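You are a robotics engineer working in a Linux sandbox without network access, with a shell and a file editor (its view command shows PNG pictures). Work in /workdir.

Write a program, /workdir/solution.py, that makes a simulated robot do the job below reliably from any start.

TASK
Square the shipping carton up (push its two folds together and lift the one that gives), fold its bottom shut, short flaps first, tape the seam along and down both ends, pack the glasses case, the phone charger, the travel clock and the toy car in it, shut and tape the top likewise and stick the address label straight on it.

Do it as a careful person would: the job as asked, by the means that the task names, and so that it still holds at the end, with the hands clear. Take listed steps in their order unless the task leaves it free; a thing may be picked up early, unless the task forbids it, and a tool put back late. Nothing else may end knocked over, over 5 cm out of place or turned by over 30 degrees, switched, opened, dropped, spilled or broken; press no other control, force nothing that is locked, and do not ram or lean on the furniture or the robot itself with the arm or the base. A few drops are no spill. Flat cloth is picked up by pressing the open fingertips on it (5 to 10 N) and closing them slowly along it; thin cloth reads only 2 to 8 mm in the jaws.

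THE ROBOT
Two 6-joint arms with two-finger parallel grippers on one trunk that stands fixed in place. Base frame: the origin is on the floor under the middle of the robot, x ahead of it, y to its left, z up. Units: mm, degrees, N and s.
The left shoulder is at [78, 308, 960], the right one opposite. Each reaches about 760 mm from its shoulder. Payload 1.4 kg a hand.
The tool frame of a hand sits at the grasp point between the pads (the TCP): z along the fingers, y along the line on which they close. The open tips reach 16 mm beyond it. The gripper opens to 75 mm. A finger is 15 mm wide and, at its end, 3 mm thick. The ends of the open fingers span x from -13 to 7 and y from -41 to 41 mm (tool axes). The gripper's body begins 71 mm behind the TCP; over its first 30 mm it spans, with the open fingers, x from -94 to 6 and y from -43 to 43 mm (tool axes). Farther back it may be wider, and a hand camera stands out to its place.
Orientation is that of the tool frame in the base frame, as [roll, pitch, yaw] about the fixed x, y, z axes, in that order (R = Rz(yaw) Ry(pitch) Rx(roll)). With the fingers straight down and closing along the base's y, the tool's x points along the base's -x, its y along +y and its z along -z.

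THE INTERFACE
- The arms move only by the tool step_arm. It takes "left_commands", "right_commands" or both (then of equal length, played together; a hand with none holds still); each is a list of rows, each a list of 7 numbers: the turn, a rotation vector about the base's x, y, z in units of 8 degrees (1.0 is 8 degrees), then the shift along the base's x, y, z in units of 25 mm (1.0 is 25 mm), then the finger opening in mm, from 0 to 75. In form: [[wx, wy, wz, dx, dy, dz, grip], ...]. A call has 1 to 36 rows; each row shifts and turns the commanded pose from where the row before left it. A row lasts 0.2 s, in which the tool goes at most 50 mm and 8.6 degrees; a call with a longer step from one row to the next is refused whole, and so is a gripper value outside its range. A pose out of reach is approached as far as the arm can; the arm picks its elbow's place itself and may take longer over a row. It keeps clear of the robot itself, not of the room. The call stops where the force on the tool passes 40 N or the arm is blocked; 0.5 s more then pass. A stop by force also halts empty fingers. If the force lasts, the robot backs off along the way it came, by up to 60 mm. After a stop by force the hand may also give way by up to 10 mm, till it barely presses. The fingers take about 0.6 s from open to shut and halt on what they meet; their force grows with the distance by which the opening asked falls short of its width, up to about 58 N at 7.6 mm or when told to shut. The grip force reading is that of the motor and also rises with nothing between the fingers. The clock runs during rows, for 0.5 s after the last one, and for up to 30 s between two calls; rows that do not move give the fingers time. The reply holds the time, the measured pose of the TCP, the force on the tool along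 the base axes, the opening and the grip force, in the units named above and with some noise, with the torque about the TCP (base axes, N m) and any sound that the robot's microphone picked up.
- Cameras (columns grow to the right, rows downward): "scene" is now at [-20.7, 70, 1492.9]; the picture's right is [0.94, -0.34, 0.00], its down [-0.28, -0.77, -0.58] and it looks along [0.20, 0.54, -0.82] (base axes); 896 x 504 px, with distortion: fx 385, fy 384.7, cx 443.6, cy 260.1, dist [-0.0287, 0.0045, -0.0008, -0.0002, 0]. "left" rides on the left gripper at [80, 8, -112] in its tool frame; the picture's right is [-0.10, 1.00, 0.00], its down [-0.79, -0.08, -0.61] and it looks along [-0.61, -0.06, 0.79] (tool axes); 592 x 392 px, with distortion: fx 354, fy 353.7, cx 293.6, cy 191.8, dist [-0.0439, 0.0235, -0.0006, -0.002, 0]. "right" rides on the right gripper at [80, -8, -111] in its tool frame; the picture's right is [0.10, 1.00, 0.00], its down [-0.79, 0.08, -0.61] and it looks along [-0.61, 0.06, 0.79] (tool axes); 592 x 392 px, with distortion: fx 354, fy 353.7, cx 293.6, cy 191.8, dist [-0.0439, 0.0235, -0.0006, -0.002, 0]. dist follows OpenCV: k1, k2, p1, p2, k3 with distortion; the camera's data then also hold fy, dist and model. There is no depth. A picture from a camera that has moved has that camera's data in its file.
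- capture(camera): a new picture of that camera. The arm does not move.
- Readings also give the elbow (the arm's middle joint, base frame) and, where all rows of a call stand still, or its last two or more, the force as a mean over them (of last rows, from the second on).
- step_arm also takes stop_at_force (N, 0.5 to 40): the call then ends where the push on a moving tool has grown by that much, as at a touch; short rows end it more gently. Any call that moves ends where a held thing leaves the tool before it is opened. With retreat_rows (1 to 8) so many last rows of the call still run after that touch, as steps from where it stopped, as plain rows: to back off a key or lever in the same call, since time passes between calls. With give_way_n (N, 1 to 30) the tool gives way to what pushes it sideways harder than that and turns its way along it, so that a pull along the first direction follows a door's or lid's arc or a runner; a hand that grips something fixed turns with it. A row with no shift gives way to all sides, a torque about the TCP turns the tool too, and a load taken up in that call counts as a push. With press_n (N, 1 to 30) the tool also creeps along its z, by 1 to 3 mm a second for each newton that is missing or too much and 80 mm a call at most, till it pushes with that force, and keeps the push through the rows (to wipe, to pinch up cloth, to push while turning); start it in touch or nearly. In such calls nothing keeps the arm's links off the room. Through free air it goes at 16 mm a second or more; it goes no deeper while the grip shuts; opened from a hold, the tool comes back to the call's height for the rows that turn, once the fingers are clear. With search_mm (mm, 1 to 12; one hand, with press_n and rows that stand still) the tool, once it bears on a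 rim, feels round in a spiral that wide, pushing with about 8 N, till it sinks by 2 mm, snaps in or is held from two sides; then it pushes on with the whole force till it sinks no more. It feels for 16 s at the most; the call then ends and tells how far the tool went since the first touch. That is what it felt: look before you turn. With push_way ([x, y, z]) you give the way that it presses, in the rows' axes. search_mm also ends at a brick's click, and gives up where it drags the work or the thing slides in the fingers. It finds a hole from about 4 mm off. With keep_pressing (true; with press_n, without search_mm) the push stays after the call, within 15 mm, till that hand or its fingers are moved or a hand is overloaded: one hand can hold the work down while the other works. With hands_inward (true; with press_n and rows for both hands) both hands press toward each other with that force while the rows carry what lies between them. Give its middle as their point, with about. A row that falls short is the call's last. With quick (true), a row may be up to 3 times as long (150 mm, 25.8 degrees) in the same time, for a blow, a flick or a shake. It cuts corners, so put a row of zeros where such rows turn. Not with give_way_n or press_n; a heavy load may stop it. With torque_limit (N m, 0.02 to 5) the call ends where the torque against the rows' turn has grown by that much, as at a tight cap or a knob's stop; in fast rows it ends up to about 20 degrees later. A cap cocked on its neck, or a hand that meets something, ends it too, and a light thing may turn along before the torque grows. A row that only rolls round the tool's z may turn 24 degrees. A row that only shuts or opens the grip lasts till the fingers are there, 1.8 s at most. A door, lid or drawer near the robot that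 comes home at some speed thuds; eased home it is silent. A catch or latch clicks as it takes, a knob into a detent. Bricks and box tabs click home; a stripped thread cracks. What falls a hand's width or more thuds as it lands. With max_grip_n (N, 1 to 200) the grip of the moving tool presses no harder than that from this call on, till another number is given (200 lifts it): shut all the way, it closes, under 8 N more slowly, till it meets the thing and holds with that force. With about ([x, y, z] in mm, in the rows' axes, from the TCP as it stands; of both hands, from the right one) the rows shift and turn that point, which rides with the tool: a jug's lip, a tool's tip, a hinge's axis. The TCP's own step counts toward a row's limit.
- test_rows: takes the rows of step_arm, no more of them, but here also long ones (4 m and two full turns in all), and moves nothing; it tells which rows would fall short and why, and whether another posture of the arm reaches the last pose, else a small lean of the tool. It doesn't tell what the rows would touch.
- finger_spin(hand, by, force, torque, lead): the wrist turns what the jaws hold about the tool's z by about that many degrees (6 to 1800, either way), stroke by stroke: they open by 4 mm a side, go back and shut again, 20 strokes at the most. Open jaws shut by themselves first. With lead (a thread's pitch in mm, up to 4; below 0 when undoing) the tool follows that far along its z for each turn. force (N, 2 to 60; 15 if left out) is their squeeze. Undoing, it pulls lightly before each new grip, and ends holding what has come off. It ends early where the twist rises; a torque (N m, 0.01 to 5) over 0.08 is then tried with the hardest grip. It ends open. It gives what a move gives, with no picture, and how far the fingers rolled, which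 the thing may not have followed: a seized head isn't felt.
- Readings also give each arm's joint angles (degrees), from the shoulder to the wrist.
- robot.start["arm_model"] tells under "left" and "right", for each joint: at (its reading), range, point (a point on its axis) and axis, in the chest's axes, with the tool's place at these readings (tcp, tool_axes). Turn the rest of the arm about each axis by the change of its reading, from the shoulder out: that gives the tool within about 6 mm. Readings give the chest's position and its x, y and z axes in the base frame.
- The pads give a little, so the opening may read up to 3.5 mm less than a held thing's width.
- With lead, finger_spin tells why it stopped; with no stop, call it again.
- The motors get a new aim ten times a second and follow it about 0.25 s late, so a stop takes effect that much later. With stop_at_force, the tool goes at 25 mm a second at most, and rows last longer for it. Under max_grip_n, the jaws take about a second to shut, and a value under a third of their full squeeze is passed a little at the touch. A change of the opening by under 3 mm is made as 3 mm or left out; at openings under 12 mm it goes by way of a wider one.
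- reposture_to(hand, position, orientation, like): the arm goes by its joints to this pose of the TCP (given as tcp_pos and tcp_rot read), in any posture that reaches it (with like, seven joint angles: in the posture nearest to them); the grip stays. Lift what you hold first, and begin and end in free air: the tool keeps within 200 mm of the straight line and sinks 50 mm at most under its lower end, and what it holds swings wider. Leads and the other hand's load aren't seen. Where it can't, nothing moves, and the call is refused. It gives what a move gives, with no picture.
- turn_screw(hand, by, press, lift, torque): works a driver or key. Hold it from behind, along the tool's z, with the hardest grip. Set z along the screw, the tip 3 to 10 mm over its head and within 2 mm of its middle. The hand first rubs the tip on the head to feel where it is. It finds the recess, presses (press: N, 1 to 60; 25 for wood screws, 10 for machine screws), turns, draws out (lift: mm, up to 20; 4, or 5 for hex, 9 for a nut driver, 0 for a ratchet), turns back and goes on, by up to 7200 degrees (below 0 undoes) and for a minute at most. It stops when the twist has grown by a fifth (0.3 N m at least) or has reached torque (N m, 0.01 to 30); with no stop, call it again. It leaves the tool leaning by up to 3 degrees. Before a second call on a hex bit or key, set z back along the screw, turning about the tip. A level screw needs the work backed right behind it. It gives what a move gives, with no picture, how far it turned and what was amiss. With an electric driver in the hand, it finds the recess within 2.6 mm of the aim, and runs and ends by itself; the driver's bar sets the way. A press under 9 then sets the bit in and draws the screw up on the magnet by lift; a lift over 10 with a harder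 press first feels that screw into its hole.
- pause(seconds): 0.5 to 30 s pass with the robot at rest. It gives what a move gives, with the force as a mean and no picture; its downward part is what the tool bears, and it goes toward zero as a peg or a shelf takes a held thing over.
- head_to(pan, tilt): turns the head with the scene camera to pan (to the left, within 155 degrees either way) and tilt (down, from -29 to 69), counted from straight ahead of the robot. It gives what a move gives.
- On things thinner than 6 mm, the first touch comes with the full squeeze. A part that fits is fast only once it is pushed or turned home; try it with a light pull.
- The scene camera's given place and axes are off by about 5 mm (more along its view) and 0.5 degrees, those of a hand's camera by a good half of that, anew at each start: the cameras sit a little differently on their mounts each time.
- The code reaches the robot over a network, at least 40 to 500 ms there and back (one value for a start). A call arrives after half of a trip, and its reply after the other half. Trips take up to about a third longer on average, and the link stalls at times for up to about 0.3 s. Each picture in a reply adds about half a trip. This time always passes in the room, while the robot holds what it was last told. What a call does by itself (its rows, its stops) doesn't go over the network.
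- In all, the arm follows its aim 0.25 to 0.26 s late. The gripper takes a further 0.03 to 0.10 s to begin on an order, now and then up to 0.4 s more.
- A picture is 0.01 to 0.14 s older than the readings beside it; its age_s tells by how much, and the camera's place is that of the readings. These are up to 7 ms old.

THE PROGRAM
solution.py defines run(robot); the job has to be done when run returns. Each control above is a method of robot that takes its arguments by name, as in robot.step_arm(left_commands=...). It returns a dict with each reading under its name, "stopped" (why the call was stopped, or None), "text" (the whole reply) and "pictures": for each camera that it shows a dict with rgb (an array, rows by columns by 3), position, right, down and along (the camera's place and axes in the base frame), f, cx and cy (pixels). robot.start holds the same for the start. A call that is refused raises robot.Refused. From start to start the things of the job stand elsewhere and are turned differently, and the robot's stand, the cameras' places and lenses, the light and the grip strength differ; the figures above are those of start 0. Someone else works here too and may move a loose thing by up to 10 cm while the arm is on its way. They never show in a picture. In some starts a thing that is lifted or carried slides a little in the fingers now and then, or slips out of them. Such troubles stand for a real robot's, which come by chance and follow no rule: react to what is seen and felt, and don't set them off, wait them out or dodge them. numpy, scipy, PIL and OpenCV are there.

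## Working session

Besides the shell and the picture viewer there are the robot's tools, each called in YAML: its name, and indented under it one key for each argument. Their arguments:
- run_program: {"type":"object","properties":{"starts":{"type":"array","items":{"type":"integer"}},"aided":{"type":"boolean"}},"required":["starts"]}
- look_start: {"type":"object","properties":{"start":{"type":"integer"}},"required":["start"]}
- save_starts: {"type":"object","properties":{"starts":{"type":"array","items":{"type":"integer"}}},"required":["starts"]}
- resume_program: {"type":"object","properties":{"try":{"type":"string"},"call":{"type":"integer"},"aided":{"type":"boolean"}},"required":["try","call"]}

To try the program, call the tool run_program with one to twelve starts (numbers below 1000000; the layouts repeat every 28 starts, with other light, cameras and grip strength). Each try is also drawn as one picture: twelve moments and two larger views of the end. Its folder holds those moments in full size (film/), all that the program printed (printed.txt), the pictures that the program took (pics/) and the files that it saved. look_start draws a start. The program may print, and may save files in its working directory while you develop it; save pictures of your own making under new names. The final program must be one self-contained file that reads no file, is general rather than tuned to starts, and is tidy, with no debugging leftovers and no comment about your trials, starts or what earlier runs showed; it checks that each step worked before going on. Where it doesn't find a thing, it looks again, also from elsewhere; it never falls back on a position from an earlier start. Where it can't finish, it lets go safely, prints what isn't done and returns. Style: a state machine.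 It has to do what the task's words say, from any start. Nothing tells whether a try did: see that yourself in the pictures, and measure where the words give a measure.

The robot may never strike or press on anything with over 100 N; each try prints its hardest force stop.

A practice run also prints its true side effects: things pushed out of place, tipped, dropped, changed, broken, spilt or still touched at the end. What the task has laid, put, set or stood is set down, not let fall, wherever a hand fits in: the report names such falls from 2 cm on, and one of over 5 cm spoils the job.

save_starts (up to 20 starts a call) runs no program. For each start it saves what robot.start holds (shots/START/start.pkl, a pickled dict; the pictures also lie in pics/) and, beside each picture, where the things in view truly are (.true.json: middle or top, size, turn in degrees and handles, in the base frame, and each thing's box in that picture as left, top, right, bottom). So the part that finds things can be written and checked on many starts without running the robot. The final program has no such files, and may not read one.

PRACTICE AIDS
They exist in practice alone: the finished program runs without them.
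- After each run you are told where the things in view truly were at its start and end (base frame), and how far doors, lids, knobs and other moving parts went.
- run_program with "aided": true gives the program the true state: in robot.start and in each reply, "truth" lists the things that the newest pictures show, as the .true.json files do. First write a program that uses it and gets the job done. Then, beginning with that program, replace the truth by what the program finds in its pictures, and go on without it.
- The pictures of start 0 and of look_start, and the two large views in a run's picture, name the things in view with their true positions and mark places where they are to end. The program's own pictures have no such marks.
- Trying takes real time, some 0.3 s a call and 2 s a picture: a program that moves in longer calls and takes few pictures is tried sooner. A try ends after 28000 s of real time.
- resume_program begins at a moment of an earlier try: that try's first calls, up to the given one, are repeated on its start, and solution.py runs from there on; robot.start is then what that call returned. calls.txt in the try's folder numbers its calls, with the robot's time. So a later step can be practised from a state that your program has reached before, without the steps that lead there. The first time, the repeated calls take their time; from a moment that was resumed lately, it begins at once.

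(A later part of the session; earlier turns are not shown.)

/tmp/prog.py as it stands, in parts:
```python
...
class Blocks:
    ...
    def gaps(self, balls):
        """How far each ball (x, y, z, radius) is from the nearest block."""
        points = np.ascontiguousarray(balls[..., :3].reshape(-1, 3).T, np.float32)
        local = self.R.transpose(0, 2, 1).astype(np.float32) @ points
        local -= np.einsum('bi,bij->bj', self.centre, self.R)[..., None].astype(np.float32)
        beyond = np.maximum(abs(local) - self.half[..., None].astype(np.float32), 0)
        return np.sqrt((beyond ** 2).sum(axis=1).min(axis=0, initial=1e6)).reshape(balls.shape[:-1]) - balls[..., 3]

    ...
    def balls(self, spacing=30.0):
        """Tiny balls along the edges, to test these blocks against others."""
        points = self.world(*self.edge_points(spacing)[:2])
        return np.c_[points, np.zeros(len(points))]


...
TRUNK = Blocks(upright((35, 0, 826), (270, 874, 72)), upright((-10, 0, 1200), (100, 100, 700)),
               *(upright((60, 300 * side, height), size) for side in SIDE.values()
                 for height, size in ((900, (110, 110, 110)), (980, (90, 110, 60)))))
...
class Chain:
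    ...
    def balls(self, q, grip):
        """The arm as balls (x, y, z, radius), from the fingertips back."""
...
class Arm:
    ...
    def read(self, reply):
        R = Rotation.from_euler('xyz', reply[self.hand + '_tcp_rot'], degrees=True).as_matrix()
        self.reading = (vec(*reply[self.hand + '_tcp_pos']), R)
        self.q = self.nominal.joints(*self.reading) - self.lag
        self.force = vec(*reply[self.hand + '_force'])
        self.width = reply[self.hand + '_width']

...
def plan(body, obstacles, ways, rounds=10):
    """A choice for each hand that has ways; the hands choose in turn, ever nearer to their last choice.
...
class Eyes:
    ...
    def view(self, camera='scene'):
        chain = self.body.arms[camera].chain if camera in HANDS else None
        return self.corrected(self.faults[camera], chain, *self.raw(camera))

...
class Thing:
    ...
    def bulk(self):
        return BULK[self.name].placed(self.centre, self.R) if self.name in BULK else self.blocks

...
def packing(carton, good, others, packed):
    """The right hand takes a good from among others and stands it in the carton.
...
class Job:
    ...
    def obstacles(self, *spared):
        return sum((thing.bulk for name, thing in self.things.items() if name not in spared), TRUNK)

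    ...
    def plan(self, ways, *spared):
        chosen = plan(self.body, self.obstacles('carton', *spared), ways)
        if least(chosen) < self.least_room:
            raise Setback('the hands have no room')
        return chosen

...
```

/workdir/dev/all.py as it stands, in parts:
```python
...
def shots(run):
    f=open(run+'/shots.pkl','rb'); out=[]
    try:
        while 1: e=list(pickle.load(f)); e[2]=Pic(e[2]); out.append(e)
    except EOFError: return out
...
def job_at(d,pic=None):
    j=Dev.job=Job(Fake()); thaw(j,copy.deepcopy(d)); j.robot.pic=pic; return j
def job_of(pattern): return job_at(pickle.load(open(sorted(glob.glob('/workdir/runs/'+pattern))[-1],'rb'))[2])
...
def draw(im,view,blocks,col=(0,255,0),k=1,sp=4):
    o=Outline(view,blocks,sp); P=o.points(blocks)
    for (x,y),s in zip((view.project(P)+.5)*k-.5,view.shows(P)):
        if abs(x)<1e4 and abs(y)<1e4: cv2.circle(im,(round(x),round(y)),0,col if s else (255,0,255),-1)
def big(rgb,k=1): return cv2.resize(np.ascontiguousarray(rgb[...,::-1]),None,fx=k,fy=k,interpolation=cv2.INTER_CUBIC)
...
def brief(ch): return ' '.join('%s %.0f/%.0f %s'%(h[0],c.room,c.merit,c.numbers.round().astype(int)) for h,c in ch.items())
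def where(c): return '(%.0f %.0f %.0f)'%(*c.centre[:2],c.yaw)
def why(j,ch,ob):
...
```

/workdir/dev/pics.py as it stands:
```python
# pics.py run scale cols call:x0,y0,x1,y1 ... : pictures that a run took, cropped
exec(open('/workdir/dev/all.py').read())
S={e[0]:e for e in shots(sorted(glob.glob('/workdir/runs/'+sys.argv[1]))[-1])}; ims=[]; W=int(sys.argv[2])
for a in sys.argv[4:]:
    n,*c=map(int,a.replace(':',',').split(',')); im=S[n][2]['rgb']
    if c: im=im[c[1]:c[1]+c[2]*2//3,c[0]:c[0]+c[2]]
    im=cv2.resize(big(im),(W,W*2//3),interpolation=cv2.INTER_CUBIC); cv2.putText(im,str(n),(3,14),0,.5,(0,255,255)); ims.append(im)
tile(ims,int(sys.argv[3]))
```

```bash
cd /workdir && cat src/f_moves.py
```

```text
# ---------------------------------------------------------------- how the hands may do each step
# Each function here gives, for one or both hands, the ways among which the planner chooses.

CAMERA_AT = vec(80, 0, -112)                     # in the tool's axes
CLEAR_SIGHT = unit(vec(-0.38, 0, 0.92))          # where a hand camera looks past the fingers
GENTLE = 20.0                                    # the grip on the goods
PIN = Z * -13                                    # the push that holds the flat carton down
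SUPPLE = Q_HIGH - (0, 0, 15, 0, 0, 0)            # folded beyond this, an arm is too stiff to press with measure
SQUEEZE = 11.0                                   # with which the hands carry the carton between them
FACES = -1, 0.01, 1                              # by its sign, which way round a hand is held
INNER, OUTER = 1, -1                             # the fingers of a hand that stands astride a wall
# The stages of a way along which the carton is taken: the share of the way, and the lift.
STAGES = (0, 0), (0, 10), (0.25, 10), (0.5, 10), (0.75, 10), (1, 10), (1, 0)
# The leading fingertip's way in creasing a short flap: inside the hinge, below it, and the jaws' opening.
DEEP_CREASE = (42, 25, 60), (32, 42, 40), (27, 44, 30), (18, 44, 19), (27, 44, 34)
SHALLOW_CREASE = (44, 18, 66), (42, 28, 58), (40, 33, 52), (38, 35, 48), (42, 28, 56)
# The stages of folding a long flap: its angle, the push that it takes, and the jaws' opening.
LONG_FOLD = ((0, 2, 48), (12, 5.5, 48), (22, 7.5, 48), (34, 7.5, 48),
             (46, 7.5, 44), (60, 8, 38), (75, 8, 28), (90, 9, 22))


def dragging(carton, goal, crosswise):
    """Both hands press on the flat carton and slide it."""
    clear = 30 + WIDTH * sin(carton.corner)

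    def path(side, apart, across, lean, toward, roll):
        R = axes(leaning(heading(toward), lean), heading(toward + roll))
        spot = Z * 11 + (X * across * 3.5 + Y * side * apart * 0.7 if crosswise else Y * across - X * side * apart)
        begin, end = (at.centre + times(at.R, spot) for at in (carton, goal))
        pull = 3 * (end - begin) / (norm(end - begin)[..., None] + 10)
        stages = ((carton, begin + Z * clear, NONE), (carton, begin, Z * -6), (goal, end, pull - Z * 6),
                  (goal, end, Z * -2), (goal, end + Z * clear, NONE))
        return [Aim(point, rot(Z, at.yaw - carton.yaw) @ R, TIP, push, 0) for at, point, push in stages]

    return {hand: Ways(partial(path, SIDE[hand]), (80, 120, 150), (-35, 0, 35), (0, 0, 40), (-70, 0, 70),
                       (90, 180, 270)) for hand in HANDS}


def pin(carton, depth, aside, lean=28.0, twist=0.0):
    """Shut fingertips on the strip of the flat carton's lower layer that shows in front of the short flap."""
    u, v, _ = carton.R.T
    z = leaning(v, lean) + u * sin(aside)
    return Aim(carton.flap(3).point(0, FLAP - depth, -BOARD / 2, 15), rot(z, twist) @ axes(z, -u), TIP, grip=0)


def on_fold(carton, corner, force, lean, aside, last_lean, last_aside, twist):
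    """An open hand's lower fingertip behind the right fold, when the walls have opened so far."""
    u, v, _ = carton.R.T
    foot = carton.point((LENGTH - WIDTH * cos(carton.corner)) / 2, -50, 2)
    out = (WIDTH - 3) * cos(corner) + max(0, corner - 60) * 0.25
    up = WIDTH * sin(corner) - min(corner / 4, 13)
    share = np.clip((corner - 40) / 95, 0, 1)
    z = leaning(-u, lean + (last_lean - lean) * share) + v * sin(aside + (last_aside - aside) * share)
    return Aim(foot + u * out + Z * up, rot(z, twist * share) @ axes(z, -v), TIP - Y * 38,
               force * (Z * cos(corner) / 4 - u), 75)


def squaring(carton, table, obstacles):
    """The left hand holds the lower layer down, the right pushes its fold toward the other and lifts it."""
    opened = {corner: carton.opened(corner).blocks for corner in (22, 50, 90, 122)}

    def left(aside, lean, twist):
        deep = pin(carton, lean / 4, aside, lean, twist).by(push=PIN)
        return [pin(carton, -16, aside), pin(carton, 5, aside).by(near=opened[22], push=PIN),
                pin(carton, 0, aside, lean, twist), *(deep.by(near=opened[corner]) for corner in (50, 90, 122)), deep]

    def right(*stance):
        fold = {corner: on_fold(carton, corner, 3, *stance) for corner in (0, *opened, 150)}
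        return [fold[0].by(carton.R[:, 0] * 16), fold[22], fold[0],
                *(fold[corner].by(near=opened[corner]) for corner in (50, 90, 122)), fold[150]]

    spots = np.array([left(0, 0, 0)[0].point, right(0, 0, 0, 0, 0)[0].point])
    square, swung_over = (obstacles.gaps(opened[corner].balls()).min() for corner in (90, 122))
    room = min(inside_edge(table, spots) - 8, swung_over + 0.3 * square + 2)
    return {'left': Ways(left, (-10, 0, 35), (32, 46, 55), (-25, 0, 25), room=room, limits=SUPPLE),
            'right': Ways(right, (18, 25, 40), (-10, 0, 35), (20, 35, 75), (-25, 0, 45), (-40, 0, 40), fuss=8)}


def carrying(carton, goal, left, from_above):
    """The jaws stand astride two edges, and the outer pads hold the stiff carton by two opposite walls.

    In a quarter turn the hands go along for the first half; then the carton pivots between the pads.
    """
    pivot = 45 * (goal.lying != carton.lying)

    def path(side, inward, pitch, face):
        depth = np.clip(75 * sin(inward) * cos(abs(pitch) + pivot / 2) - 14, 20, 42)

        def hold(share, lift, off=0.0):
            held, slope = carton.on_way(goal, share, lift), pitch + pivot * min(0.5, 1.5 - 2 * share)
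            wall, away = held.flap(side), -Z if carton.lying else -held.flap(left).along
            away, down, half = (-wall.up, -away, LONG_HINGE) if from_above else (away, -wall.up, wall.length / 2 + SLOT)
            ahead = away * cos(slope) + down * sin(slope)
            R = axes(ahead * cos(inward) + wall.inward * sin(inward), cross(ahead, wall.inward) * np.sign(face))
            middle = (wall.hinge + held.flap(side, -1).hinge) / 2
            return Aim(middle - wall.inward * (BOARD / 2 + off) + away * (depth - half), R,
                       TIP + Y * 37.5 * np.sign(face), wall.inward * (0 if off else SQUEEZE), 75, held.blocks)

        return [hold(0, 0, 30), hold(0, 0, 3), *(hold(*stage) for stage in STAGES),
                hold(1, -4), hold(1, 0, 3), hold(1, 0, 25)]

    inwards, pitches = (28 + pivot / 3, 45 + pivot / 5, 65), vec(-1, 0, 1) * (45 - pivot * 0.7)
    return {hand: Ways(partial(path, side), inwards, pitches, FACES)
            for hand, side in zip(HANDS, (left, (left + 2) % 4))}


def means_of_moving(carton, goal):
    """The holds by which the carton can be taken to a goal."""
    if carton.corner < 25:
        return [dragging(carton, goal, crosswise) for crosswise in (False, True)]
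    if goal.lying and not carton.slack:
        return [carrying(carton, goal, 2, False)]
    if carton.lying:
        return [pinching(carton, goal, **{hand: 1}) for hand in HANDS]
    lefts = [side for side in range(4) if carton.flap(side).inward[1] + goal.flap(side).inward[1] < -0.6]
    pinches = [pinching(carton, goal, left=left, right=(left + 2) % 4)
               for left in lefts if max(carton.upper[left % 2::2]) < 15]
    return pinches + [carrying(carton, goal, left, from_above)
                      for left in lefts for from_above in (False, True) if not carton.slack]


def towing(carton, goal):
    """One hand draws the standing carton along by an open flap."""
    return [pinching(carton, goal, **{hand: side}) for hand in HANDS for side in range(4)
            if not carton.lying and max(carton.upper) < 15]


def tipping(carton):
    return means_of_moving(carton, carton.tipped())


def truing(carton):
    return means_of_moving(carton, carton)


def pinching(carton, goal, **sides):
    """Each hand pinches the open flap on a side; so they take the carton to its goal."""
    def path(side, along, slant, face, first_bend, last_bend):
        def hold(share, lift, grip=0, back=0.0):
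            held = carton.on_way(goal, share, lift)
            flap, bend = held.flap(side), carton.upper[side] + first_bend + (last_bend - first_bend) * share
            R = axes(flap.along * sin(slant) - flap.radial(bend) * cos(slant), flap.along * np.sign(face))
            return Aim(flap.point(bend, 58 + back, 0, along), R, grip=grip, near=held.blocks if grip else Blocks())

        return [hold(0, 0, 56, 45), hold(0, 0, 56), hold(0, 0), *(hold(*stage) for stage in STAGES),
                hold(1, 0, 40), hold(1, 0, 40, 42)]

    spread, bend = (45, 14) if carton.lying else (85, 5) if 1 in sides.values() else (30, 5)
    return {hand: Ways(partial(path, side), (-spread, 0, spread), (-55, 0, 55), FACES, *[(-bend, 0, bend)] * 2)
            for hand, side in sides.items()}


def with_flaps(carton, **angles):
    """The carton with its upper flaps at these angles: short and long, or far and near for one long flap."""
    names = (('short',), ('far', 'long'), ('short',), ('near', 'long'))
    return replace(carton, upper=tuple(next((angles[name] for name in own if name in angles), old)
                                       for own, old in zip(names, carton.upper)))


def fingertip(flap, into, across, face, near, point, push=NONE, grip=75, finger=INNER):
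    """An aim for one fingertip of a hand that leans into the carton over a flap's hinge, and closes across it."""
    closing = flap.radial(90 - into)
    z = times(rot(closing, across), flap.radial(180 - into))
    at = TIP + Y * np.sign(face) * finger * grip / 2
    return Aim(point, axes(z, cross(closing * np.sign(face), z)), at, push, grip, near)


def folding_short(carton):
    """An open hand's leading finger folds a short flap in; astride the wall, the jaws then crease it beyond flat."""
    near = with_flaps(carton, short=170).blocks

    def path(side, *stance):
        flap = carton.flap(side)
        tip = partial(fingertip, flap, *stance, near)
        crease = SHALLOW_CREASE if side == 0 and any(carton.lower) else DEEP_CREASE
        return [tip(flap.point(0, 61, 28)),
                *(tip(flap.point(angle, 61 - angle / 9, 4), flap.normal(angle) * -min(2 + angle / 6, 5))
                  for angle in range(0, 91, 15)),
                *(tip(flap.point(90, inside, -below), Z * -4, grip) for inside, below, grip in crease),
                tip(flap.point(90, 42, -25), grip=64), tip(flap.point(90, 45, 30)), tip(flap.point(90, -30, 45))]

    return {hand: Ways(partial(path, side), (0, 12, 22), (-50, 0, 50), FACES)
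            for hand, side in zip(HANDS, (2, 0))}


def folding_long(carton):
    """Each hand in turn folds a long flap with its outer pad, while the other backs the opposite side.

    So that the carton does not tip, the left hand keeps its own flap down as it backs its side.
    On the packed carton one short flap is creased less, and the right hand keeps that down.
    """
    packed = any(carton.lower)
    shut = with_flaps(carton, short=95, long=90).blocks
    thrusts = [force * cos(angle) for angle, force, _ in LONG_FOLD]

    def path(side, into, across, face):
        flap, first = carton.flap(side), min(carton.upper[side], 50)
        along = 50.0 * packed * (side - 2)

        def tip(angle, radius, off, grip):
            return fingertip(flap, into, across, face, shut + Blocks(flap.block(angle)),
                             flap.point(angle, radius, off, along), NONE, grip, OUTER)

        above, astride, released = tip(first, 88, 16, 48), tip(first, 64, 16, 48), tip(60, 60, 8, 26)
        fold = [tip(max(angle, first), 64, 2, grip).by(push=flap.normal(angle) * -force)
                for angle, force, grip in LONG_FOLD]
        fold = [astride, *fold, released, released.by(Z * 40)]
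        if side == 1:
            on = fingertip(flap, into, across, face, shut, flap.point(90, 31, 2, along), grip=46)
            backing = [on.by(flap.inward * 9, push=flap.inward * thrust, brace=Z * -11) for thrust in thrusts]
            return [above, *fold, on.by(Z * 50), on.by(brace=Z * -8), *backing, on.by(Z * 20), on.by(Z * 50)]
        on = tip(first, 30, 7, 35)
        if packed:
            on = fingertip(flap, 6, 2 * np.sign(face), face, shut, flap.point(90, 24, 0, along + 5), grip=36)
            above = on.by(Z * 92)
        backing = [on.by(flap.inward * 9 - Z * 3, push=flap.inward * thrust, brace=Z * -3 * packed)
                   for thrust in thrusts]
        return [above, on, *backing, on, on.by(Z * 30), astride, *fold]

    return {hand: Ways(partial(path, side), (24 - 6 * side, 30 - 5 * side, 36), (-40, 0, 40), FACES)
            for hand, side in zip(HANDS, (1, 3))}


# The tape gun in the left hand, whose fingers slant along the handle toward the roller.
GUN_HOLD, GUN_AXES = vec(-55, -17, 29), axes(leaning(X, 42), -X)
GUN_BALLS = np.array([(*vec(35, 8, 29) + 30 * heading(angle), 30) for angle in range(0, 360, 60)]
                     + [(x, y, z, 13) for x, y in ((143, -52), (125, -30), (105, -5)) for z in (13, 45)]
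                     + [(x, -17, 29, 17) for x in range(-140, -20, 25)]
                     + [(x, -34 - x / 10, 3, 5) for x in range(-30, 120, 36)], float)
GUN = Load(4.1, (vec(25, -2, 29) - GUN_HOLD) @ GUN_AXES, carried(GUN_BALLS, -GUN_HOLD @ GUN_AXES, GUN_AXES.T))
ROLLER = (vec(143, -52, 29) - GUN_HOLD) @ GUN_AXES
GUN_SWAY = -3.0                                  # across the seam, from its weight on the wrist
# The roller's way: along the seam and above it, the handle's lean ahead, and the push ahead and down.
# On the end wall the gun is tilted back till its blade cuts.
STROKE = ((-89, 10, 56, 1.5, 8), (-100, 14, 56, 0, 0), (-134, 12, 56, 0, 0), (-134, -23, 56, 0, 0),
          (-117, -23, 56, -6, 0), (-118, -61, 56, -6, 1), (-120, -61, 45, -7, 0), (-124, -61, 33, -7, 0),
          (-143, -56, 38, 0, 0), (-143, 20, 42, 0, 0))


def on_seam(carton, along, up):
    return carton.frame[0] + carton.R[:, 0] * along + Z * (LONG_HINGE + BOARD / 2 + up)


def fetching(gun, carton):
    """The left hand comes down on the handle of the lying gun."""
    def path(ahead, rise):
        grasp = Aim(gun.point(*GUN_HOLD), gun.R @ GUN_AXES, grip=60, near=carton.blocks)
        return [grasp.by(gun.R[:, 0] * ahead + Z * rise), grasp]

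    return {'left': Ways(path, (-20, 0, 60), (45, 60, 70))}


def sliding(gun, goal, carton):
    """A hand takes the lying gun by its handle and slides it over the table."""
    def path(lean, aside, face):
        R = axes(leaning(X, lean) + Y * sin(aside), X * np.sign(face))
        first, last = (Aim(at.point(*GUN_HOLD), at.R @ R, grip=50, near=carton.blocks) for at in (gun, goal))
        return [first.by(Z * 60), first, first.by(grip=0), first.by(grip=0, push=Z * 3), last.by(grip=0, push=Z * 3),
                last.by(grip=0), last, last.by(Z * 60)]

    return [{hand: Ways(path, (0, 15, 42), (-20, 0, 20), FACES)} for hand in HANDS]


def seam_offset(view, hold, carton):
    """How far aside the roller has to go to meet the seam, by where the hand's camera shows the gun and the carton.

    The gun pivots in the jaws, and its roller is twice as far from them as its roll.
    """
    R = hold.R @ GUN_AXES.T
    origin = hold.tcp - R @ GUN_HOLD
    shift, (share,) = fit_edges(lambda shift: [(view, TAPE_ROLL.placed(origin + R @ shift, R))], [brownness(view)],
                                vec(3, 3, 10), (22, 12, 6, 3), spacing=2)
    if share < 0.2:
        raise Setback('the tape gun sits badly in the hand')
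    seen = refine(view, carton, cardboard(view), (14, 8, 5, 3), SHAPES['gun'].placed(origin, R))[0]
    return dot(seen.point(-LENGTH / 2, 0, 0) - carton.centre - 2 * R @ shift, carton.R[:, 1])


def taping(carton, offset=0.0):
    """The right hand holds the near flap down; the roller shuts the far one and tapes to the near end and down it."""
    shut = with_flaps(carton, short=90, long=90)
    far, near = shut.flap(1), shut.flap(3)
    ahead, across = -carton.R[:, 0], carton.R[:, 1]

    def rolling(along, up, lean, forward, down):
        R = axes(-across, leaning(-ahead, lean)) @ GUN_AXES
        return Aim(on_seam(carton, along, up) + across * (offset + GUN_SWAY), R, ROLLER, ahead * forward - Z * down, 0)

    def gun(lean):
        landing = [rolling(22, up, lean, 0, down).by(FLAP * (far.radial(max(angle, carton.upper[1])) - far.inward))
                   for angle, up, down in ((45, 35, 0), (45, 15, 0), (60, 12, 4), (75, 12, 6), (90, 12, 11))]
        return landing[:1] * 4 + landing + [rolling(*stage) for stage in STROKE + STROKE[-1:]]

    def holder(along, lean, toward, roll):
        R = axes(leaning(heading(carton.yaw + toward), lean), heading(roll))
        angles = np.maximum((45, 48, 62, 76, 90, 90), 90 * (carton.upper[3] > 80))
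        aims = [Aim(near.point(angle, 55, off, along), R, TIP, near.normal(angle) * -force, 0,
                    shut.blocks + Blocks(near.block(angle), far.block(45)))
                for angle, off, force in zip(angles, (25, 5, 5, 5, 3, 25), (0, 1, 3, 6, 14, 0))]
        against = [aims[-2].by(brace=ahead * -0.65 * forward) for *_, forward, _ in STROKE]
        return aims[:-1] + aims[-2:-1] * 4 + against + aims[-1:]

    return {'left': Ways(gun, (40, 48, 58), load=GUN),
            'right': Ways(holder, (0, 60, 92), (0, 10, 55), (30, 90, 200), (90, 200, 330))}


def peering(hand, point, carton, slant=NONE, along=None):
    """A hand's camera looks at a point, as nearly as may be from above or at a given slant.

    A long thing shows whole only if the picture's rows run along it.
    """
    def path(tilt_x, tilt_y, roll, distance):
        R = axes(X * sin(tilt_x) + Y * sin(tilt_y) - Z + slant, heading(roll)) @ axes(CLEAR_SIGHT, X).T
        return [Aim(point, R, CAMERA_AT + CLEAR_SIGHT * distance, grip=75, near=carton.blocks)]

    rolls = [(0, 180, 360)] if along is None else [along + side + vec(-35, 0, 35) for side in (-90, 90)]
    return [{hand: Ways(path, (-30, 0, 30), (-30, 0, 30), roll, (200, 230 if along is None else 280, 330))}
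            for roll in rolls]


@dataclass
class Stowage:
    """How a good is packed."""
    place: tuple                                 # in the carton
    turn: float                                  # against the carton
    width: float                                 # in the jaws
    leeway: float                                # how far off its middle they may hold it
    slope: float                                 # how steeply it may come down without toppling


GOODS = {'charger': Stowage((-45, 31), 90, 30, 9, 36), 'car': Stowage((64, 33), 90, 32, 5, 20),
         'case': Stowage((22, -29), 0, 54, 48, 12), 'clock': Stowage((1, 35), 90, 56, 0, 16)}


def stowed(carton, name):
    return Thing(name, carton.point(*GOODS[name].place, 2 * BOARD - 4), carton.yaw + GOODS[name].turn)


def packing(carton, good, others, packed):
    """The right hand takes a good from among others and stands it in the carton.

    It leans to fit between the flaps, so the good may come down on one edge first.
    """
    stowage, goal = GOODS[good.name], stowed(carton, good.name)
    inside = sum((stowed(carton, name).bulk for name in packed), carton.blocks)
    along, across = heading(-stowage.turn), heading(90 - stowage.turn)
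    outline = SHAPES[good.shape].balls(10)[:, :3]
    half_length, height = (outline @ along).max(), max(29, outline[:, 2].max() - 14)

    def path(face, ends, lean, tilt, pitch, pick_tilt, off, higher, stretch):
        R = axes(leaning(along, lean - pitch), along * face)
        at = times(np.swapaxes(R, -1, -2), -along * off - Z * (height + higher))
        pick = Aim(good.centre + Z * 4, rot(Z, good.yaw + ends) @ R, at)
        pick = Aim(pick.tcp, rot(Z, good.yaw + ends) @ rot(along, pick_tilt) @ R, grip=min(stowage.width + 18, 70),
                   near=others + carton.blocks)
        R = goal.R @ rot(across, -pitch) @ R
        rise = abs(sin(tilt)) * stowage.width / 2 + abs(sin(pitch)) * half_length
        place = Aim(goal.centre + Z * rise, rot(carton.R[:, 0], tilt) @ R, at, grip=stowage.width + 8, near=inside)
        return [pick.by(Z * 55 - pick.R[..., 2] * 30), pick, place, place.by(Z * 110),
                place.by(Z * 184 - carton.R[:, 1] * max(0, y), R=rot(sideways, stretch) @ R)]

    (x, y), span, sideways = stowage.place, vec(-1, 0, 1), cross(carton.centre - Chain('right').foot, Z)
    ranges = (x / 2.2 + span * (16 + stowage.leeway / 4), y / 3 + span * 6, span * stowage.slope, span * 25,
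              vec(-1, x / 70, 1) * stowage.leeway, span * 2, (0, 15, 35))
    return [{'right': Ways(partial(path, face, ends), *ranges, fuss=20)}
            for face in (1, -1) for ends in (0, 180)[:1 + (good.name != 'charger')]]


def feeder_under(label):
    return Thing('feeder', label.point(0, 26, 0), label.yaw)


def on_label(label, slant, face, pitch=0.0, slope=0.0):
    """Fingertips that close from above and below on the label's free end.

    They pitch down along themselves, or slope along the label, which bends it without a twist.
    """
    ahead = heading(label.yaw + 90 + slant)
    R = rot(label.R[:, 0], -slope) @ axes(leaning(ahead, 90 - pitch), cross(ahead, Z) * np.sign(face))
    return Aim(label.point(0, -45, 75) + label.R[:, 0] * 21 * sin(slant), R, TIP, grip=40)


def label_on(carton, ends, aside):
    """The label in its place: along the seam, with its free end toward one end of the carton."""
    top = on_seam(carton, -42 * np.sign(ends), 0) + carton.R[:, 1] * aside
    return Thing('label', top - Z * 75, carton.yaw - 90 * np.sign(ends))


def dab(label, x, y, lean, toward, roll):
    """Shut fingertips that press on a spot of the label."""
    return Aim(label.point(x, y, 75), axes(leaning(heading(toward), lean), heading(roll)), TIP, Z * -8, 0)


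def labelling(carton, label, stance=None):
    """The right hand draws the label off the feeder and brings it to the carton, where the left presses it on.

    Once the label is in the hand, the hand's stance on it is given.
    """
    stances = ((-90, 0, 90), FACES, (2, 8, 20), (6, 12, 28))
    if stance is not None:
        stances = np.outer(stance, (1, 1, 1))

    def ways(goal):
        def right(slant, face, pitch, slope):
            hold = on_label(label, slant, face, pitch).by(near=carton.blocks)
            laid = on_label(goal, slant, face, slope=slope).by(Z * 6, grip=0, near=carton.blocks)
            return [hold.by(hold.R[..., 2] * vec(-35, -35, 0)), hold, hold.by(label.R[:, 1] * -15 + Z * 100, grip=0),
                    laid.by(Z * 60 + goal.R[:, 1] * 12), laid, laid.by(laid.R[..., 2] * -45, grip=14)]

        def left(*stance):
            press = dab(goal, 0, 18, *stance).by(near=carton.blocks)
            return [press.by(Z * 55, push=NONE)] * 4 + [press] * 2

        return {'right': Ways(right, *stances, load=Load()),
                'left': Ways(left, (0, 8, 45), (-120, -45, 30), (60, 180, 300))}

    return [ways(label_on(carton, ends, -28 * np.sign(carton.R[0, 1]))) for ends in (1, -1)]


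def smoothing(label):
    """A hand dabs the laid label all over."""
    def path(*stance):
        dabs = [dab(label, x * way, y, *stance)
                for y, way in ((46, 1), (23, -1), (0, 1), (-23, -1), (-46, 1)) for x in (-25, 0, 25)]
        clear = [press.by(Z * 9, push=NONE) for press in dabs]
        return [clear[0].by(Z * 30), *itertools.chain(*zip(clear, dabs, dabs, clear)), clear[-1].by(Z * 30)]

    return [{hand: Ways(path, (0, 0, 50), (-120, 0, 120), (60, 180, 300), fuss=30)} for hand in HANDS]
```

```bash
cd /workdir && cat dev/ed.py && cat runs/105_start97/log.txt | cut -c1-200 | tail -50; python3 dev/pics.py 105_start97 900 1 375 2>&1 | tail -3; grep -n "capture" runs/105_start97/calls.txt | sed -n '55,75p'
```

```text
import glob
def sub(f,*pairs):
    f=f if '/' in f else glob.glob('/workdir/src/*%s*.py'%f)[0]; s=open(f).read()
    for a,b in zip(pairs[::2],pairs[1::2]):
        assert s.count(a)==1,(f,a,s.count(a)); s=s.replace(a,b)
    open(f,'w').write(s)
def put(f,text,after=None):
    """replace (or add) each def/class in text, at its indentation"""
    import re
    f=f if '/' in f else glob.glob('/workdir/src/*%s*.py'%f)[0]; L=open(f).read().rstrip('\n').split('\n')
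    N=text.strip('\n').split('\n'); ind=len(N[0])-len(N[0].lstrip())
    def spans(L):
        out={}
        for i,l in enumerate(L):
            m=re.match(' {%d}(def|class) (\\w+)'%ind,l)
            if m:
                a=i
                while a and L[a-1].strip().startswith('@'): a-=1
                b=i+1
                while b<len(L) and (not L[b].strip() or len(L[b])-len(L[b].lstrip())>ind): b+=1
                while not L[b-1].strip(): b-=1
                out.setdefault(m[2],[]).append((a,b))
        return out
    for name,((a,b),) in spans(N).items():
        S=spans(L)
        if name in S: assert len(S[name])==1,name; (c,d),=S[name]; L[c:d]=N[a:b]
        else: d=S[after][-1][1] if after else len(L); L[d:d]=['']*(1 if ind else 2)+N[a:b]
        after=name
    open(f,'w').write('\n'.join(L)+'\n')
SETBACK the arm was stopped (out of reach) ['pack', 'reach', 'go']
== recover 442 t 1361.1 cpu 582.7
444 reco l 0,-1,0 p0 w64  C=272,-185,792/137/90
446 reco r 0,0,0 p0 w75  C=272,-185,792/137/90
447 back l 0,1,0 p0 w64  C=272,-185,792/137/90
448 back r -1,1,-1 p0 w75  C=272,-185,792/137/90
  seen 450 (325 -124 -40.8) S c90 [0 0 0 0] -> (324 -124 -41.0) S c90 [0 0 0 0] 0.71 err [102. 119.   1.] -178.0 
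== pack 450 t 1374.0 cpu 583.1
  plan r 25/25 [  0   0 180 230]
  found 453 case 0.65 [0.1 2.6] -0
  plan r 3/0 [11 -9  4 -3 47  0 18]
  >> 456 right hand out of reach, approached as far as the arm can: row 3 (row 3: the arm would meet the robot's body; short by 7.0 mm and 0.0 degrees)
456 pack r 0,0,0 p0 w70  C=272,-185,792/137/90
SETBACK the arm was stopped (out of reach) ['pack', 'reach', 'go']
== recover 456 t 1416.2 cpu 625.6
458 reco l 0,0,0 p0 w75  C=272,-185,792/137/90
460 reco r 0,0,0 p0 w75  C=272,-185,792/137/90
461 back l 0,-1,0 p0 w75  C=272,-185,792/137/90
462 back r -2,-1,-2 p0 w75  C=272,-185,792/137/90
  seen 464 (324 -124 -41.0) S c90 [0 0 0 0] -> (324 -124 -41.0) S c90 [0 0 0 0] 0.69 err [103. 119.   1.] -178.0 
  seen 464 (324 -124 -41.0) S c90 [0 0 0 0] -> (324 -124 -41.0) S c90 [0 0 0 0] 0.69 err [103. 119.   1.] -178.0 
== pack 464 t 1428.4 cpu 626.3
  plan r 25/25 [  0   0 180 230]
  found 469 case 0.64 [ 0.4 -0.1] 0
  plan l 25/25 [0 0 0 0 0] r 25/25 [2 9 0 0 1]
476 perf l 0,1,-2 p0 w40 r 0,2,-4 p0 w40 rw=88 C=326,-162,792/146/90 charger=340,-51,761/59/0 car=436,-104,766/53/0
  seen 478 (372 -96 -31.4) S c90 [0 0 0 0] -> (368 -93 -34.3) S c90 [0 0 0 0] 0.70 err [ 85. 132.   1.] -180.3 
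  seen 478 (324 -124 -41.0) S c90 [0 0 0 0] -> (368 -93 -34.3) S c90 [0 0 0 0] 0.71 err [ 85. 132.   1.] -180.3 
  plan l 25/25 [-2  5  0  0  0] r 25/25 [ 0 10  0  0  0]
482 perf l 0,2,-2 p0 w40 r 1,1,-1 p0 w40 rw=88 C=336,-168,792/149/90 charger=344,-56,761/62/0 car=444,-105,766/56/0
  seen 484 (377 -98 -29.4) S c90 [0 0 0 0] -> (375 -97 -31.8) S c90 [0 0 0 0] 0.70 err [ 79. 137.   1.] -180.8 
  seen 484 (368 -93 -34.3) S c90 [0 0 0 0] -> (375 -97 -31.8) S c90 [0 0 0 0] 0.71 err [ 79. 137.   1.] -180.8 
  plan r 3/0 [ 11 -10   3  -4  46   0  17]
  >> 487 right hand out of reach, approached as far as the arm can: row 3 (row 3: the arm would meet the robot's body; short by 4.0 mm and 0.0 degrees)
487 pack r 0,0,0 p0 w70 rw=88 C=336,-168,792/149/90
SETBACK the arm was stopped (out of reach) ['pack', 'reach', 'go']
== recover 487 t 1538.3 cpu 706.4
489 reco l 0,0,0 p0 w65 rw=88 C=336,-168,792/149/90
491 reco r 0,0,0 p0 w75 rw=88 C=336,-168,792/149/90
492 back l 0,-1,0 p0 w65 rw=88 C=336,-168,792/149/90
493 back r -1,1,-1 p0 w75  C=336,-168,792/149/90
  seen 495 (375 -97 -31.8) S c90 [0 0 0 0] -> (375 -97 -31.8) S c90 [0 0 0 0] 0.69 err [ 79. 137.   1.] -180.8 
  seen 495 (375 -97 -31.8) S c90 [0 0 0 0] -> (375 -97 -31.8) S c90 [0 0 0 0] 0.69 err [ 79. 137.   1.] -180.8 
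== pack 495 t 1551.0 cpu 707.2
  plan r 25/25 [  0   0 180 230]
  found 498 case 0.66 [-0.4  0.3] -0
  plan r 3/0 [ 11 -10   3  -4  46   0  17]
  >> 501 right hand out of reach, approached as far as the arm can: row 2 (row 2: the arm would meet the robot's body; short by 5.0 mm and 0.0 degrees)
501 pack r 0,0,0 p0 w70  C=336,-168,792/149/90
SETBACK the arm was stopped (out of reach) ['pack', 'reach', 'go']
    n,*c=map(int,a.replace(':',',').split(',')); im=S[n][2]['rgb']
                                                    ~^^^
KeyError: 375
265:265 751.3 s capture
267:267 754.3 s capture
272:272 765.7 s capture
289:289 818.8 s capture
290:290 820.3 s capture
293:293 825.4 s capture
300:300 865.7 s capture
303:303 877.6 s capture
308:308 890.8 s capture
312:312 907.7 s capture
319:319 919.4 s capture
324:324 941.1 s capture
328:328 948.9 s capture
330:330 951.7 s capture
340:340 971.0 s capture
348:348 990.8 s capture
351:351 996.7 s capture
356:356 1035.6 s capture
360:360 1052.5 s capture
362:362 1057.4 s capture
369:369 1072.9 s capture
```

```bash
cd /workdir && sed -n 1,183p src/a_maths.py | grep -n "def \|class " ; sed -n '/^class Eyes/,$p' src/d_sight.py
```

```text
26:class Setback(Exception):
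32:def vec(*values):
36:def norm(v):
40:def unit(v):
44:def dot(a, b):
48:def cross(a, b):
52:def sin(angle):
56:def cos(angle):
60:def atan2(y, x):
64:def wrap(angle, period=360.0):
68:def heading(angle):
72:def from_rotvec(w):
76:def rotvec(R):
80:def rot(axis, angle):
84:def axes(z, x):
91:def times(R, v):
95:def leaning(toward, lean):
100:def wrench_of(force, lever):
104:class Blocks:
107:    def __init__(self, *blocks):
112:    def __add__(self, other):
118:    def placed(self, origin, R):
123:    def local(self, points):
127:    def world(self, index, points):
130:    def gaps(self, balls):
138:    def depths(self, origin, rays):
146:    def edge_points(self, spacing):
158:    def balls(self, spacing=30.0):
164:def upright(centre, size, yaw=0.0):
168:def rounded(centre, size, less):
173:def carried(balls, p, R):
179:def gaps_between(a, b):
class Eyes:
    """The three cameras, with the faults of their mounts."""

    def __init__(self, robot, body):
        self.robot, self.body = robot, body
        self.faults = {camera: np.zeros(6) for camera in ('scene', *HANDS)}
        self.calibrated = False

    def raw(self, camera):
        """A view placed as the robot reads it, with the posture of the arm that carries the camera."""
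        picture = self.robot.capture(camera=camera)['pictures'][camera]
        arms = self.body.arms
        screens = [arm.nominal.balls(arm.q, arm.width) if hand == camera else arm.balls(arm.q)
                   for hand, arm in arms.items()]
        view = View(picture, np.vstack(screens))
        return (view, arms[camera].reading, arms[camera].q) if camera in arms else (view,)

    @staticmethod
    def corrected(faults, chain, view, reading=None, q=None):
        """A raw view, placed where its camera truly was."""
        shift, turn = NONE, np.eye(3)
        if reading:
            p, R = chain.pose(q)
            turn = R @ reading[1].T
            shift = p + turn @ (view.p - reading[0]) - view.p
        view = view.moved(shift, turn)
        view.p, view.R = view.p + view.R @ faults[:3], view.R @ from_rotvec(faults[3:])
        return view

    def view(self, camera='scene'):
        chain = self.body.arms[camera].chain if camera in HANDS else None
        return self.corrected(self.faults[camera], chain, *self.raw(camera))

    def calibrate(self, shots, thing):
        """Find the faults of arms and cameras from raw views of one thing; tell where it is."""
        arm_spread = [1, 0.4, 0.4, 1.3, 1.8, 2.2, 4, 3, 3, 0.6, 0.5, 2.5, 2.5, 3, 0.25, 0.25, 0.2]
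        spread = vec(*arm_spread, *arm_spread, 5, 5, 8, 0.5, 0.5, 0.5, 15, 15, 3)

        def unpack(changes):
            chains = {hand: Chain(hand, changes[k:k + 11]) for hand, k in zip(HANDS, (0, 17))}
            faults = {'left': changes[11:17], 'right': changes[28:34], 'scene': changes[34:40]}
            return chains, faults, thing.moved(vec(*changes[40:42], 0), changes[42])

        def model(changes):
            chains, faults, placed = unpack(changes)
            blocks = placed.blocks
            return [(self.corrected(faults[camera], chains.get(camera), *shot), blocks) for camera, shot in shots]

        cues = [brownness(shot[0]) for _, shot in shots]
        changes, shares = fit_edges(model, cues, spread, (50, 35, 20, 10, 5, 3, 3), spacing=8)
        if np.median(shares) < 0.5:
            raise Setback('the views of the carton do not agree')
        chains, self.faults, placed = unpack(changes)
        for hand, arm in self.body.arms.items():
            q = arm.joints(arm.aim)
            arm.chain = chains[hand]
            arm.aim = arm.posture(q)
        self.calibrated = True
        return placed


# Cues: images in which a thing stands out from its surroundings by about 1.

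def brownness(view):
    return (view.light[..., 0] - view.light[..., 2]) / 0.3


def red_tint(view):
    tint = view.light[..., 0] - view.light[..., 1]
    return tint - np.median(tint)


def redness(view):
    return np.clip(red_tint(view) - 0.25, 0, 0.5) / 0.35


def leather(view):
    tint = cv2.GaussianBlur(red_tint(view), (0, 0), 1)
    near_red = cv2.dilate((tint > 0.6).astype(np.float32), np.ones((7, 7)))
    return np.clip(tint, 0, 0.3) / 0.2 * (1 - near_red)


def tealness(view):
    return np.clip(-red_tint(view), 0, 0.5) / 0.3


def whiteness(view):
    return view.light.min(axis=2) / 0.25


def darkness(view):
    return -view.light[..., 0] / 0.6


def colour(view):
    return view.light / 0.25


def cardboard(view):
    return np.dstack([1.4 * brownness(view), view.light[..., 1] / 0.4])
```

```bash
cd /workdir && cat > /tmp/t1.py <<'E'
exec(open('/workdir/dev/all.py').read())
S=shots('runs/105_start97')
j=job_of('105_start97/s0495*')
for n,t in j.things.items(): print(n,where(t))
e=[e for e in S if e[1]=='scene'][-1]; v=job_at(e[3],e[2]).eyes.view('scene')
im=big(e[2]['rgb'],1.5)
for n,t in j.things.items(): draw(im,v,t.blocks,k=1.5)
draw(im,v,TRUNK,(255,255,0),k=1.5)
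cv2.imwrite('/tmp/m.png',im)
waiting=['case','clock']
others=j.things['tray'].bulk+j.things['clock'].bulk
ob=j.obstacles('carton','tray',*waiting)
for w in packing(j.things['carton'],j.things['case'],others,j.packed):
    ch=plan(j.body,ob,w)
    print(brief(ch)); 
    if ch['right'].balls is not None: print(why(j,ch,ob))
E
python3 /tmp/t1.py
```

```text
carton (375 -97 -32)
clock (311 -413 95)
case (209 -404 90)
tray (255 -407 83)
label (500 -397 87)
feeder (518 -397 -93)
leaflet (559 -61 -105)
table (626 -79 -104)
gun (519 318 350)
r -0/-5 [ 5 -8  3 21  6  0 12]
r[ 5 -8  3 21  6  0 12] -0:near30@2 -0:ob5@1 16:lo5@4
r -0/-5 [  6  -7   3 -20  11   0  15]
r[  6  -7   3 -20  11   0  15] -0:ob4@1 0:near30@2 16:lo5@4
r 2/-3 [ 14 -10  -1  25  13   0  13]
r[ 14 -10  -1  25  13   0  13] 2:ob4@1 7:near30@2 24:lo5@0
r 3/0 [ 11 -10   3  -4  46   0  17]
r[ 11 -10   3  -4  46   0  17] 3:near25@2 4:ob16@1
```

View /tmp/m.png

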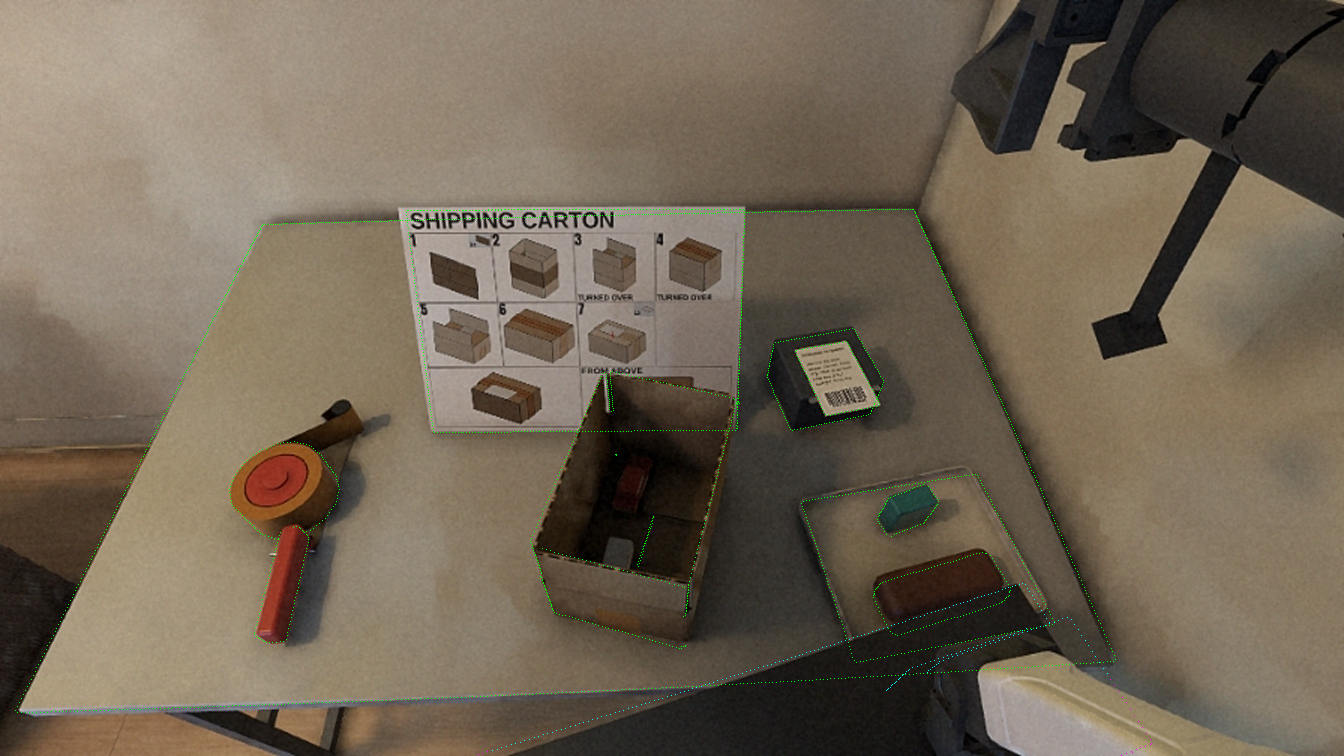

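```bash
cd /workdir && cat > /tmp/t1.py <<'E'
exec(open('/workdir/dev/all.py').read())
out=[]
for run in sorted(glob.glob('runs/09[0-9]_*')+glob.glob('runs/10[0-9]_*')):
    fs=sorted(glob.glob(run+'/s*_pack.pkl'))
    if not fs: continue
    try: j=job_of(fs[0][5:])
    except Exception as e: continue
    if 'case' not in j.things: continue
    c=j.things['case']; g=TRUNK.gaps(c.bulk.balls(10)+(0,0,40,0)).min()
    out.append((round(g),run,where(c),open(run+'/log.txt').read().count("['pack'")))
for o in sorted(out)[:22]: print(*o)
E
python3 /tmp/t1.py; for s in 92 95; do grep -n -B8 "SETBACK.*pack" runs/105_start$s/log.txt | cut -c1-170; done
```

```text
20 runs/105_start97 (218 -402 91) 6
45 runs/100_start89 (248 -363 95) 2
47 runs/094_start61 (250 -364 95) 0
54 runs/094_start55 (299 -431 170) 0
55 runs/100_start83 (301 -434 166) 0
69 runs/100_start79 (269 -448 69) 0
75 runs/091_start51 (274 -449 70) 3
83 runs/100_start85 (297 -438 60) 0
87 runs/094_start57 (299 -437 62) 0
118 runs/095_start73 (361 -369 -1) 0
122 runs/091_start45 (365 -369 -0) 0
123 runs/105_start101 (366 -372 -1) 0
137 runs/091_start50 (288 -572 65) 4
181 runs/094_start53 (383 -395 85) 0
184 runs/100_start81 (385 -399 86) 0
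185 runs/095_start76 (387 -350 86) 2
220 runs/105_start94 (430 -316 102) 0
227 runs/095_start68 (427 -366 87) 1
231 runs/105_start96 (428 -366 89) 0
237 runs/091_start43 (445 -162 99) 1
243 runs/105_start99 (446 -161 96) 0
244 runs/095_start71 (454 -164 102) 0
221-  plan r 25/24 [  4   2 264 227]
222-  found 378 case 0.62 [ 3.3 -6.5] 5
223-  plan r 14/10 [32 -8  4 -3 19  0 15]
224-382 pack r -2,-1,2 p0 w70  C=396,-5,792/160/90
225-384 set_ r 0,0,-1 p0 w55  C=396,-5,792/160/90 case=517,-236,762/28/0
226-385 pack r 0,1,-3 p0 w54  C=396,-5,792/160/90 case=503,-242,840/29/1
227-391 pack r 1,2,7 p0 w54  C=396,-5,792/160/90 case=429,40,887/-18/6
228-392 pack r -7,11,34 p0 w54 rtf=-3 C=396,-5,793/160/90 case=422,49,847/-18/3 charger=379,107,762/73/1 car=484,78,768/72/1
229:SETBACK something is in the hand's way ['pack', 'reach', 'settle', 'settle']
272-  seen 462 (453 -52 3.2) S c90 [0 0 0 0] -> (454 -52 3.3) S c90 [0 0 0 0] 0.70 err [-11. 150.   1.] 179.3 
273-  seen 462 (453 -52 3.2) S c90 [0 0 0 0] -> (454 -52 3.3) S c90 [0 0 0 0] 0.70 err [-11. 150.   1.] 179.3 
274-== pack 462 t 1241.9 cpu 396.0
275-  plan r 25/24 [  4  -4  84 230]
276-  restate r [-2. -0.  2.] False
277-  found 469 case 0.69 [  6.1 -10.2] -5
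278-  plan r 19/15 [  9 -11  -4   9  -9   0   7]
279-473 pack r -5,5,31 p0 w70  C=460,-126,792/-176/90 case=579,-300,762/-64/0
280:SETBACK something is in the hand's way ['pack', 'reach', 'settle', 'settle']
```

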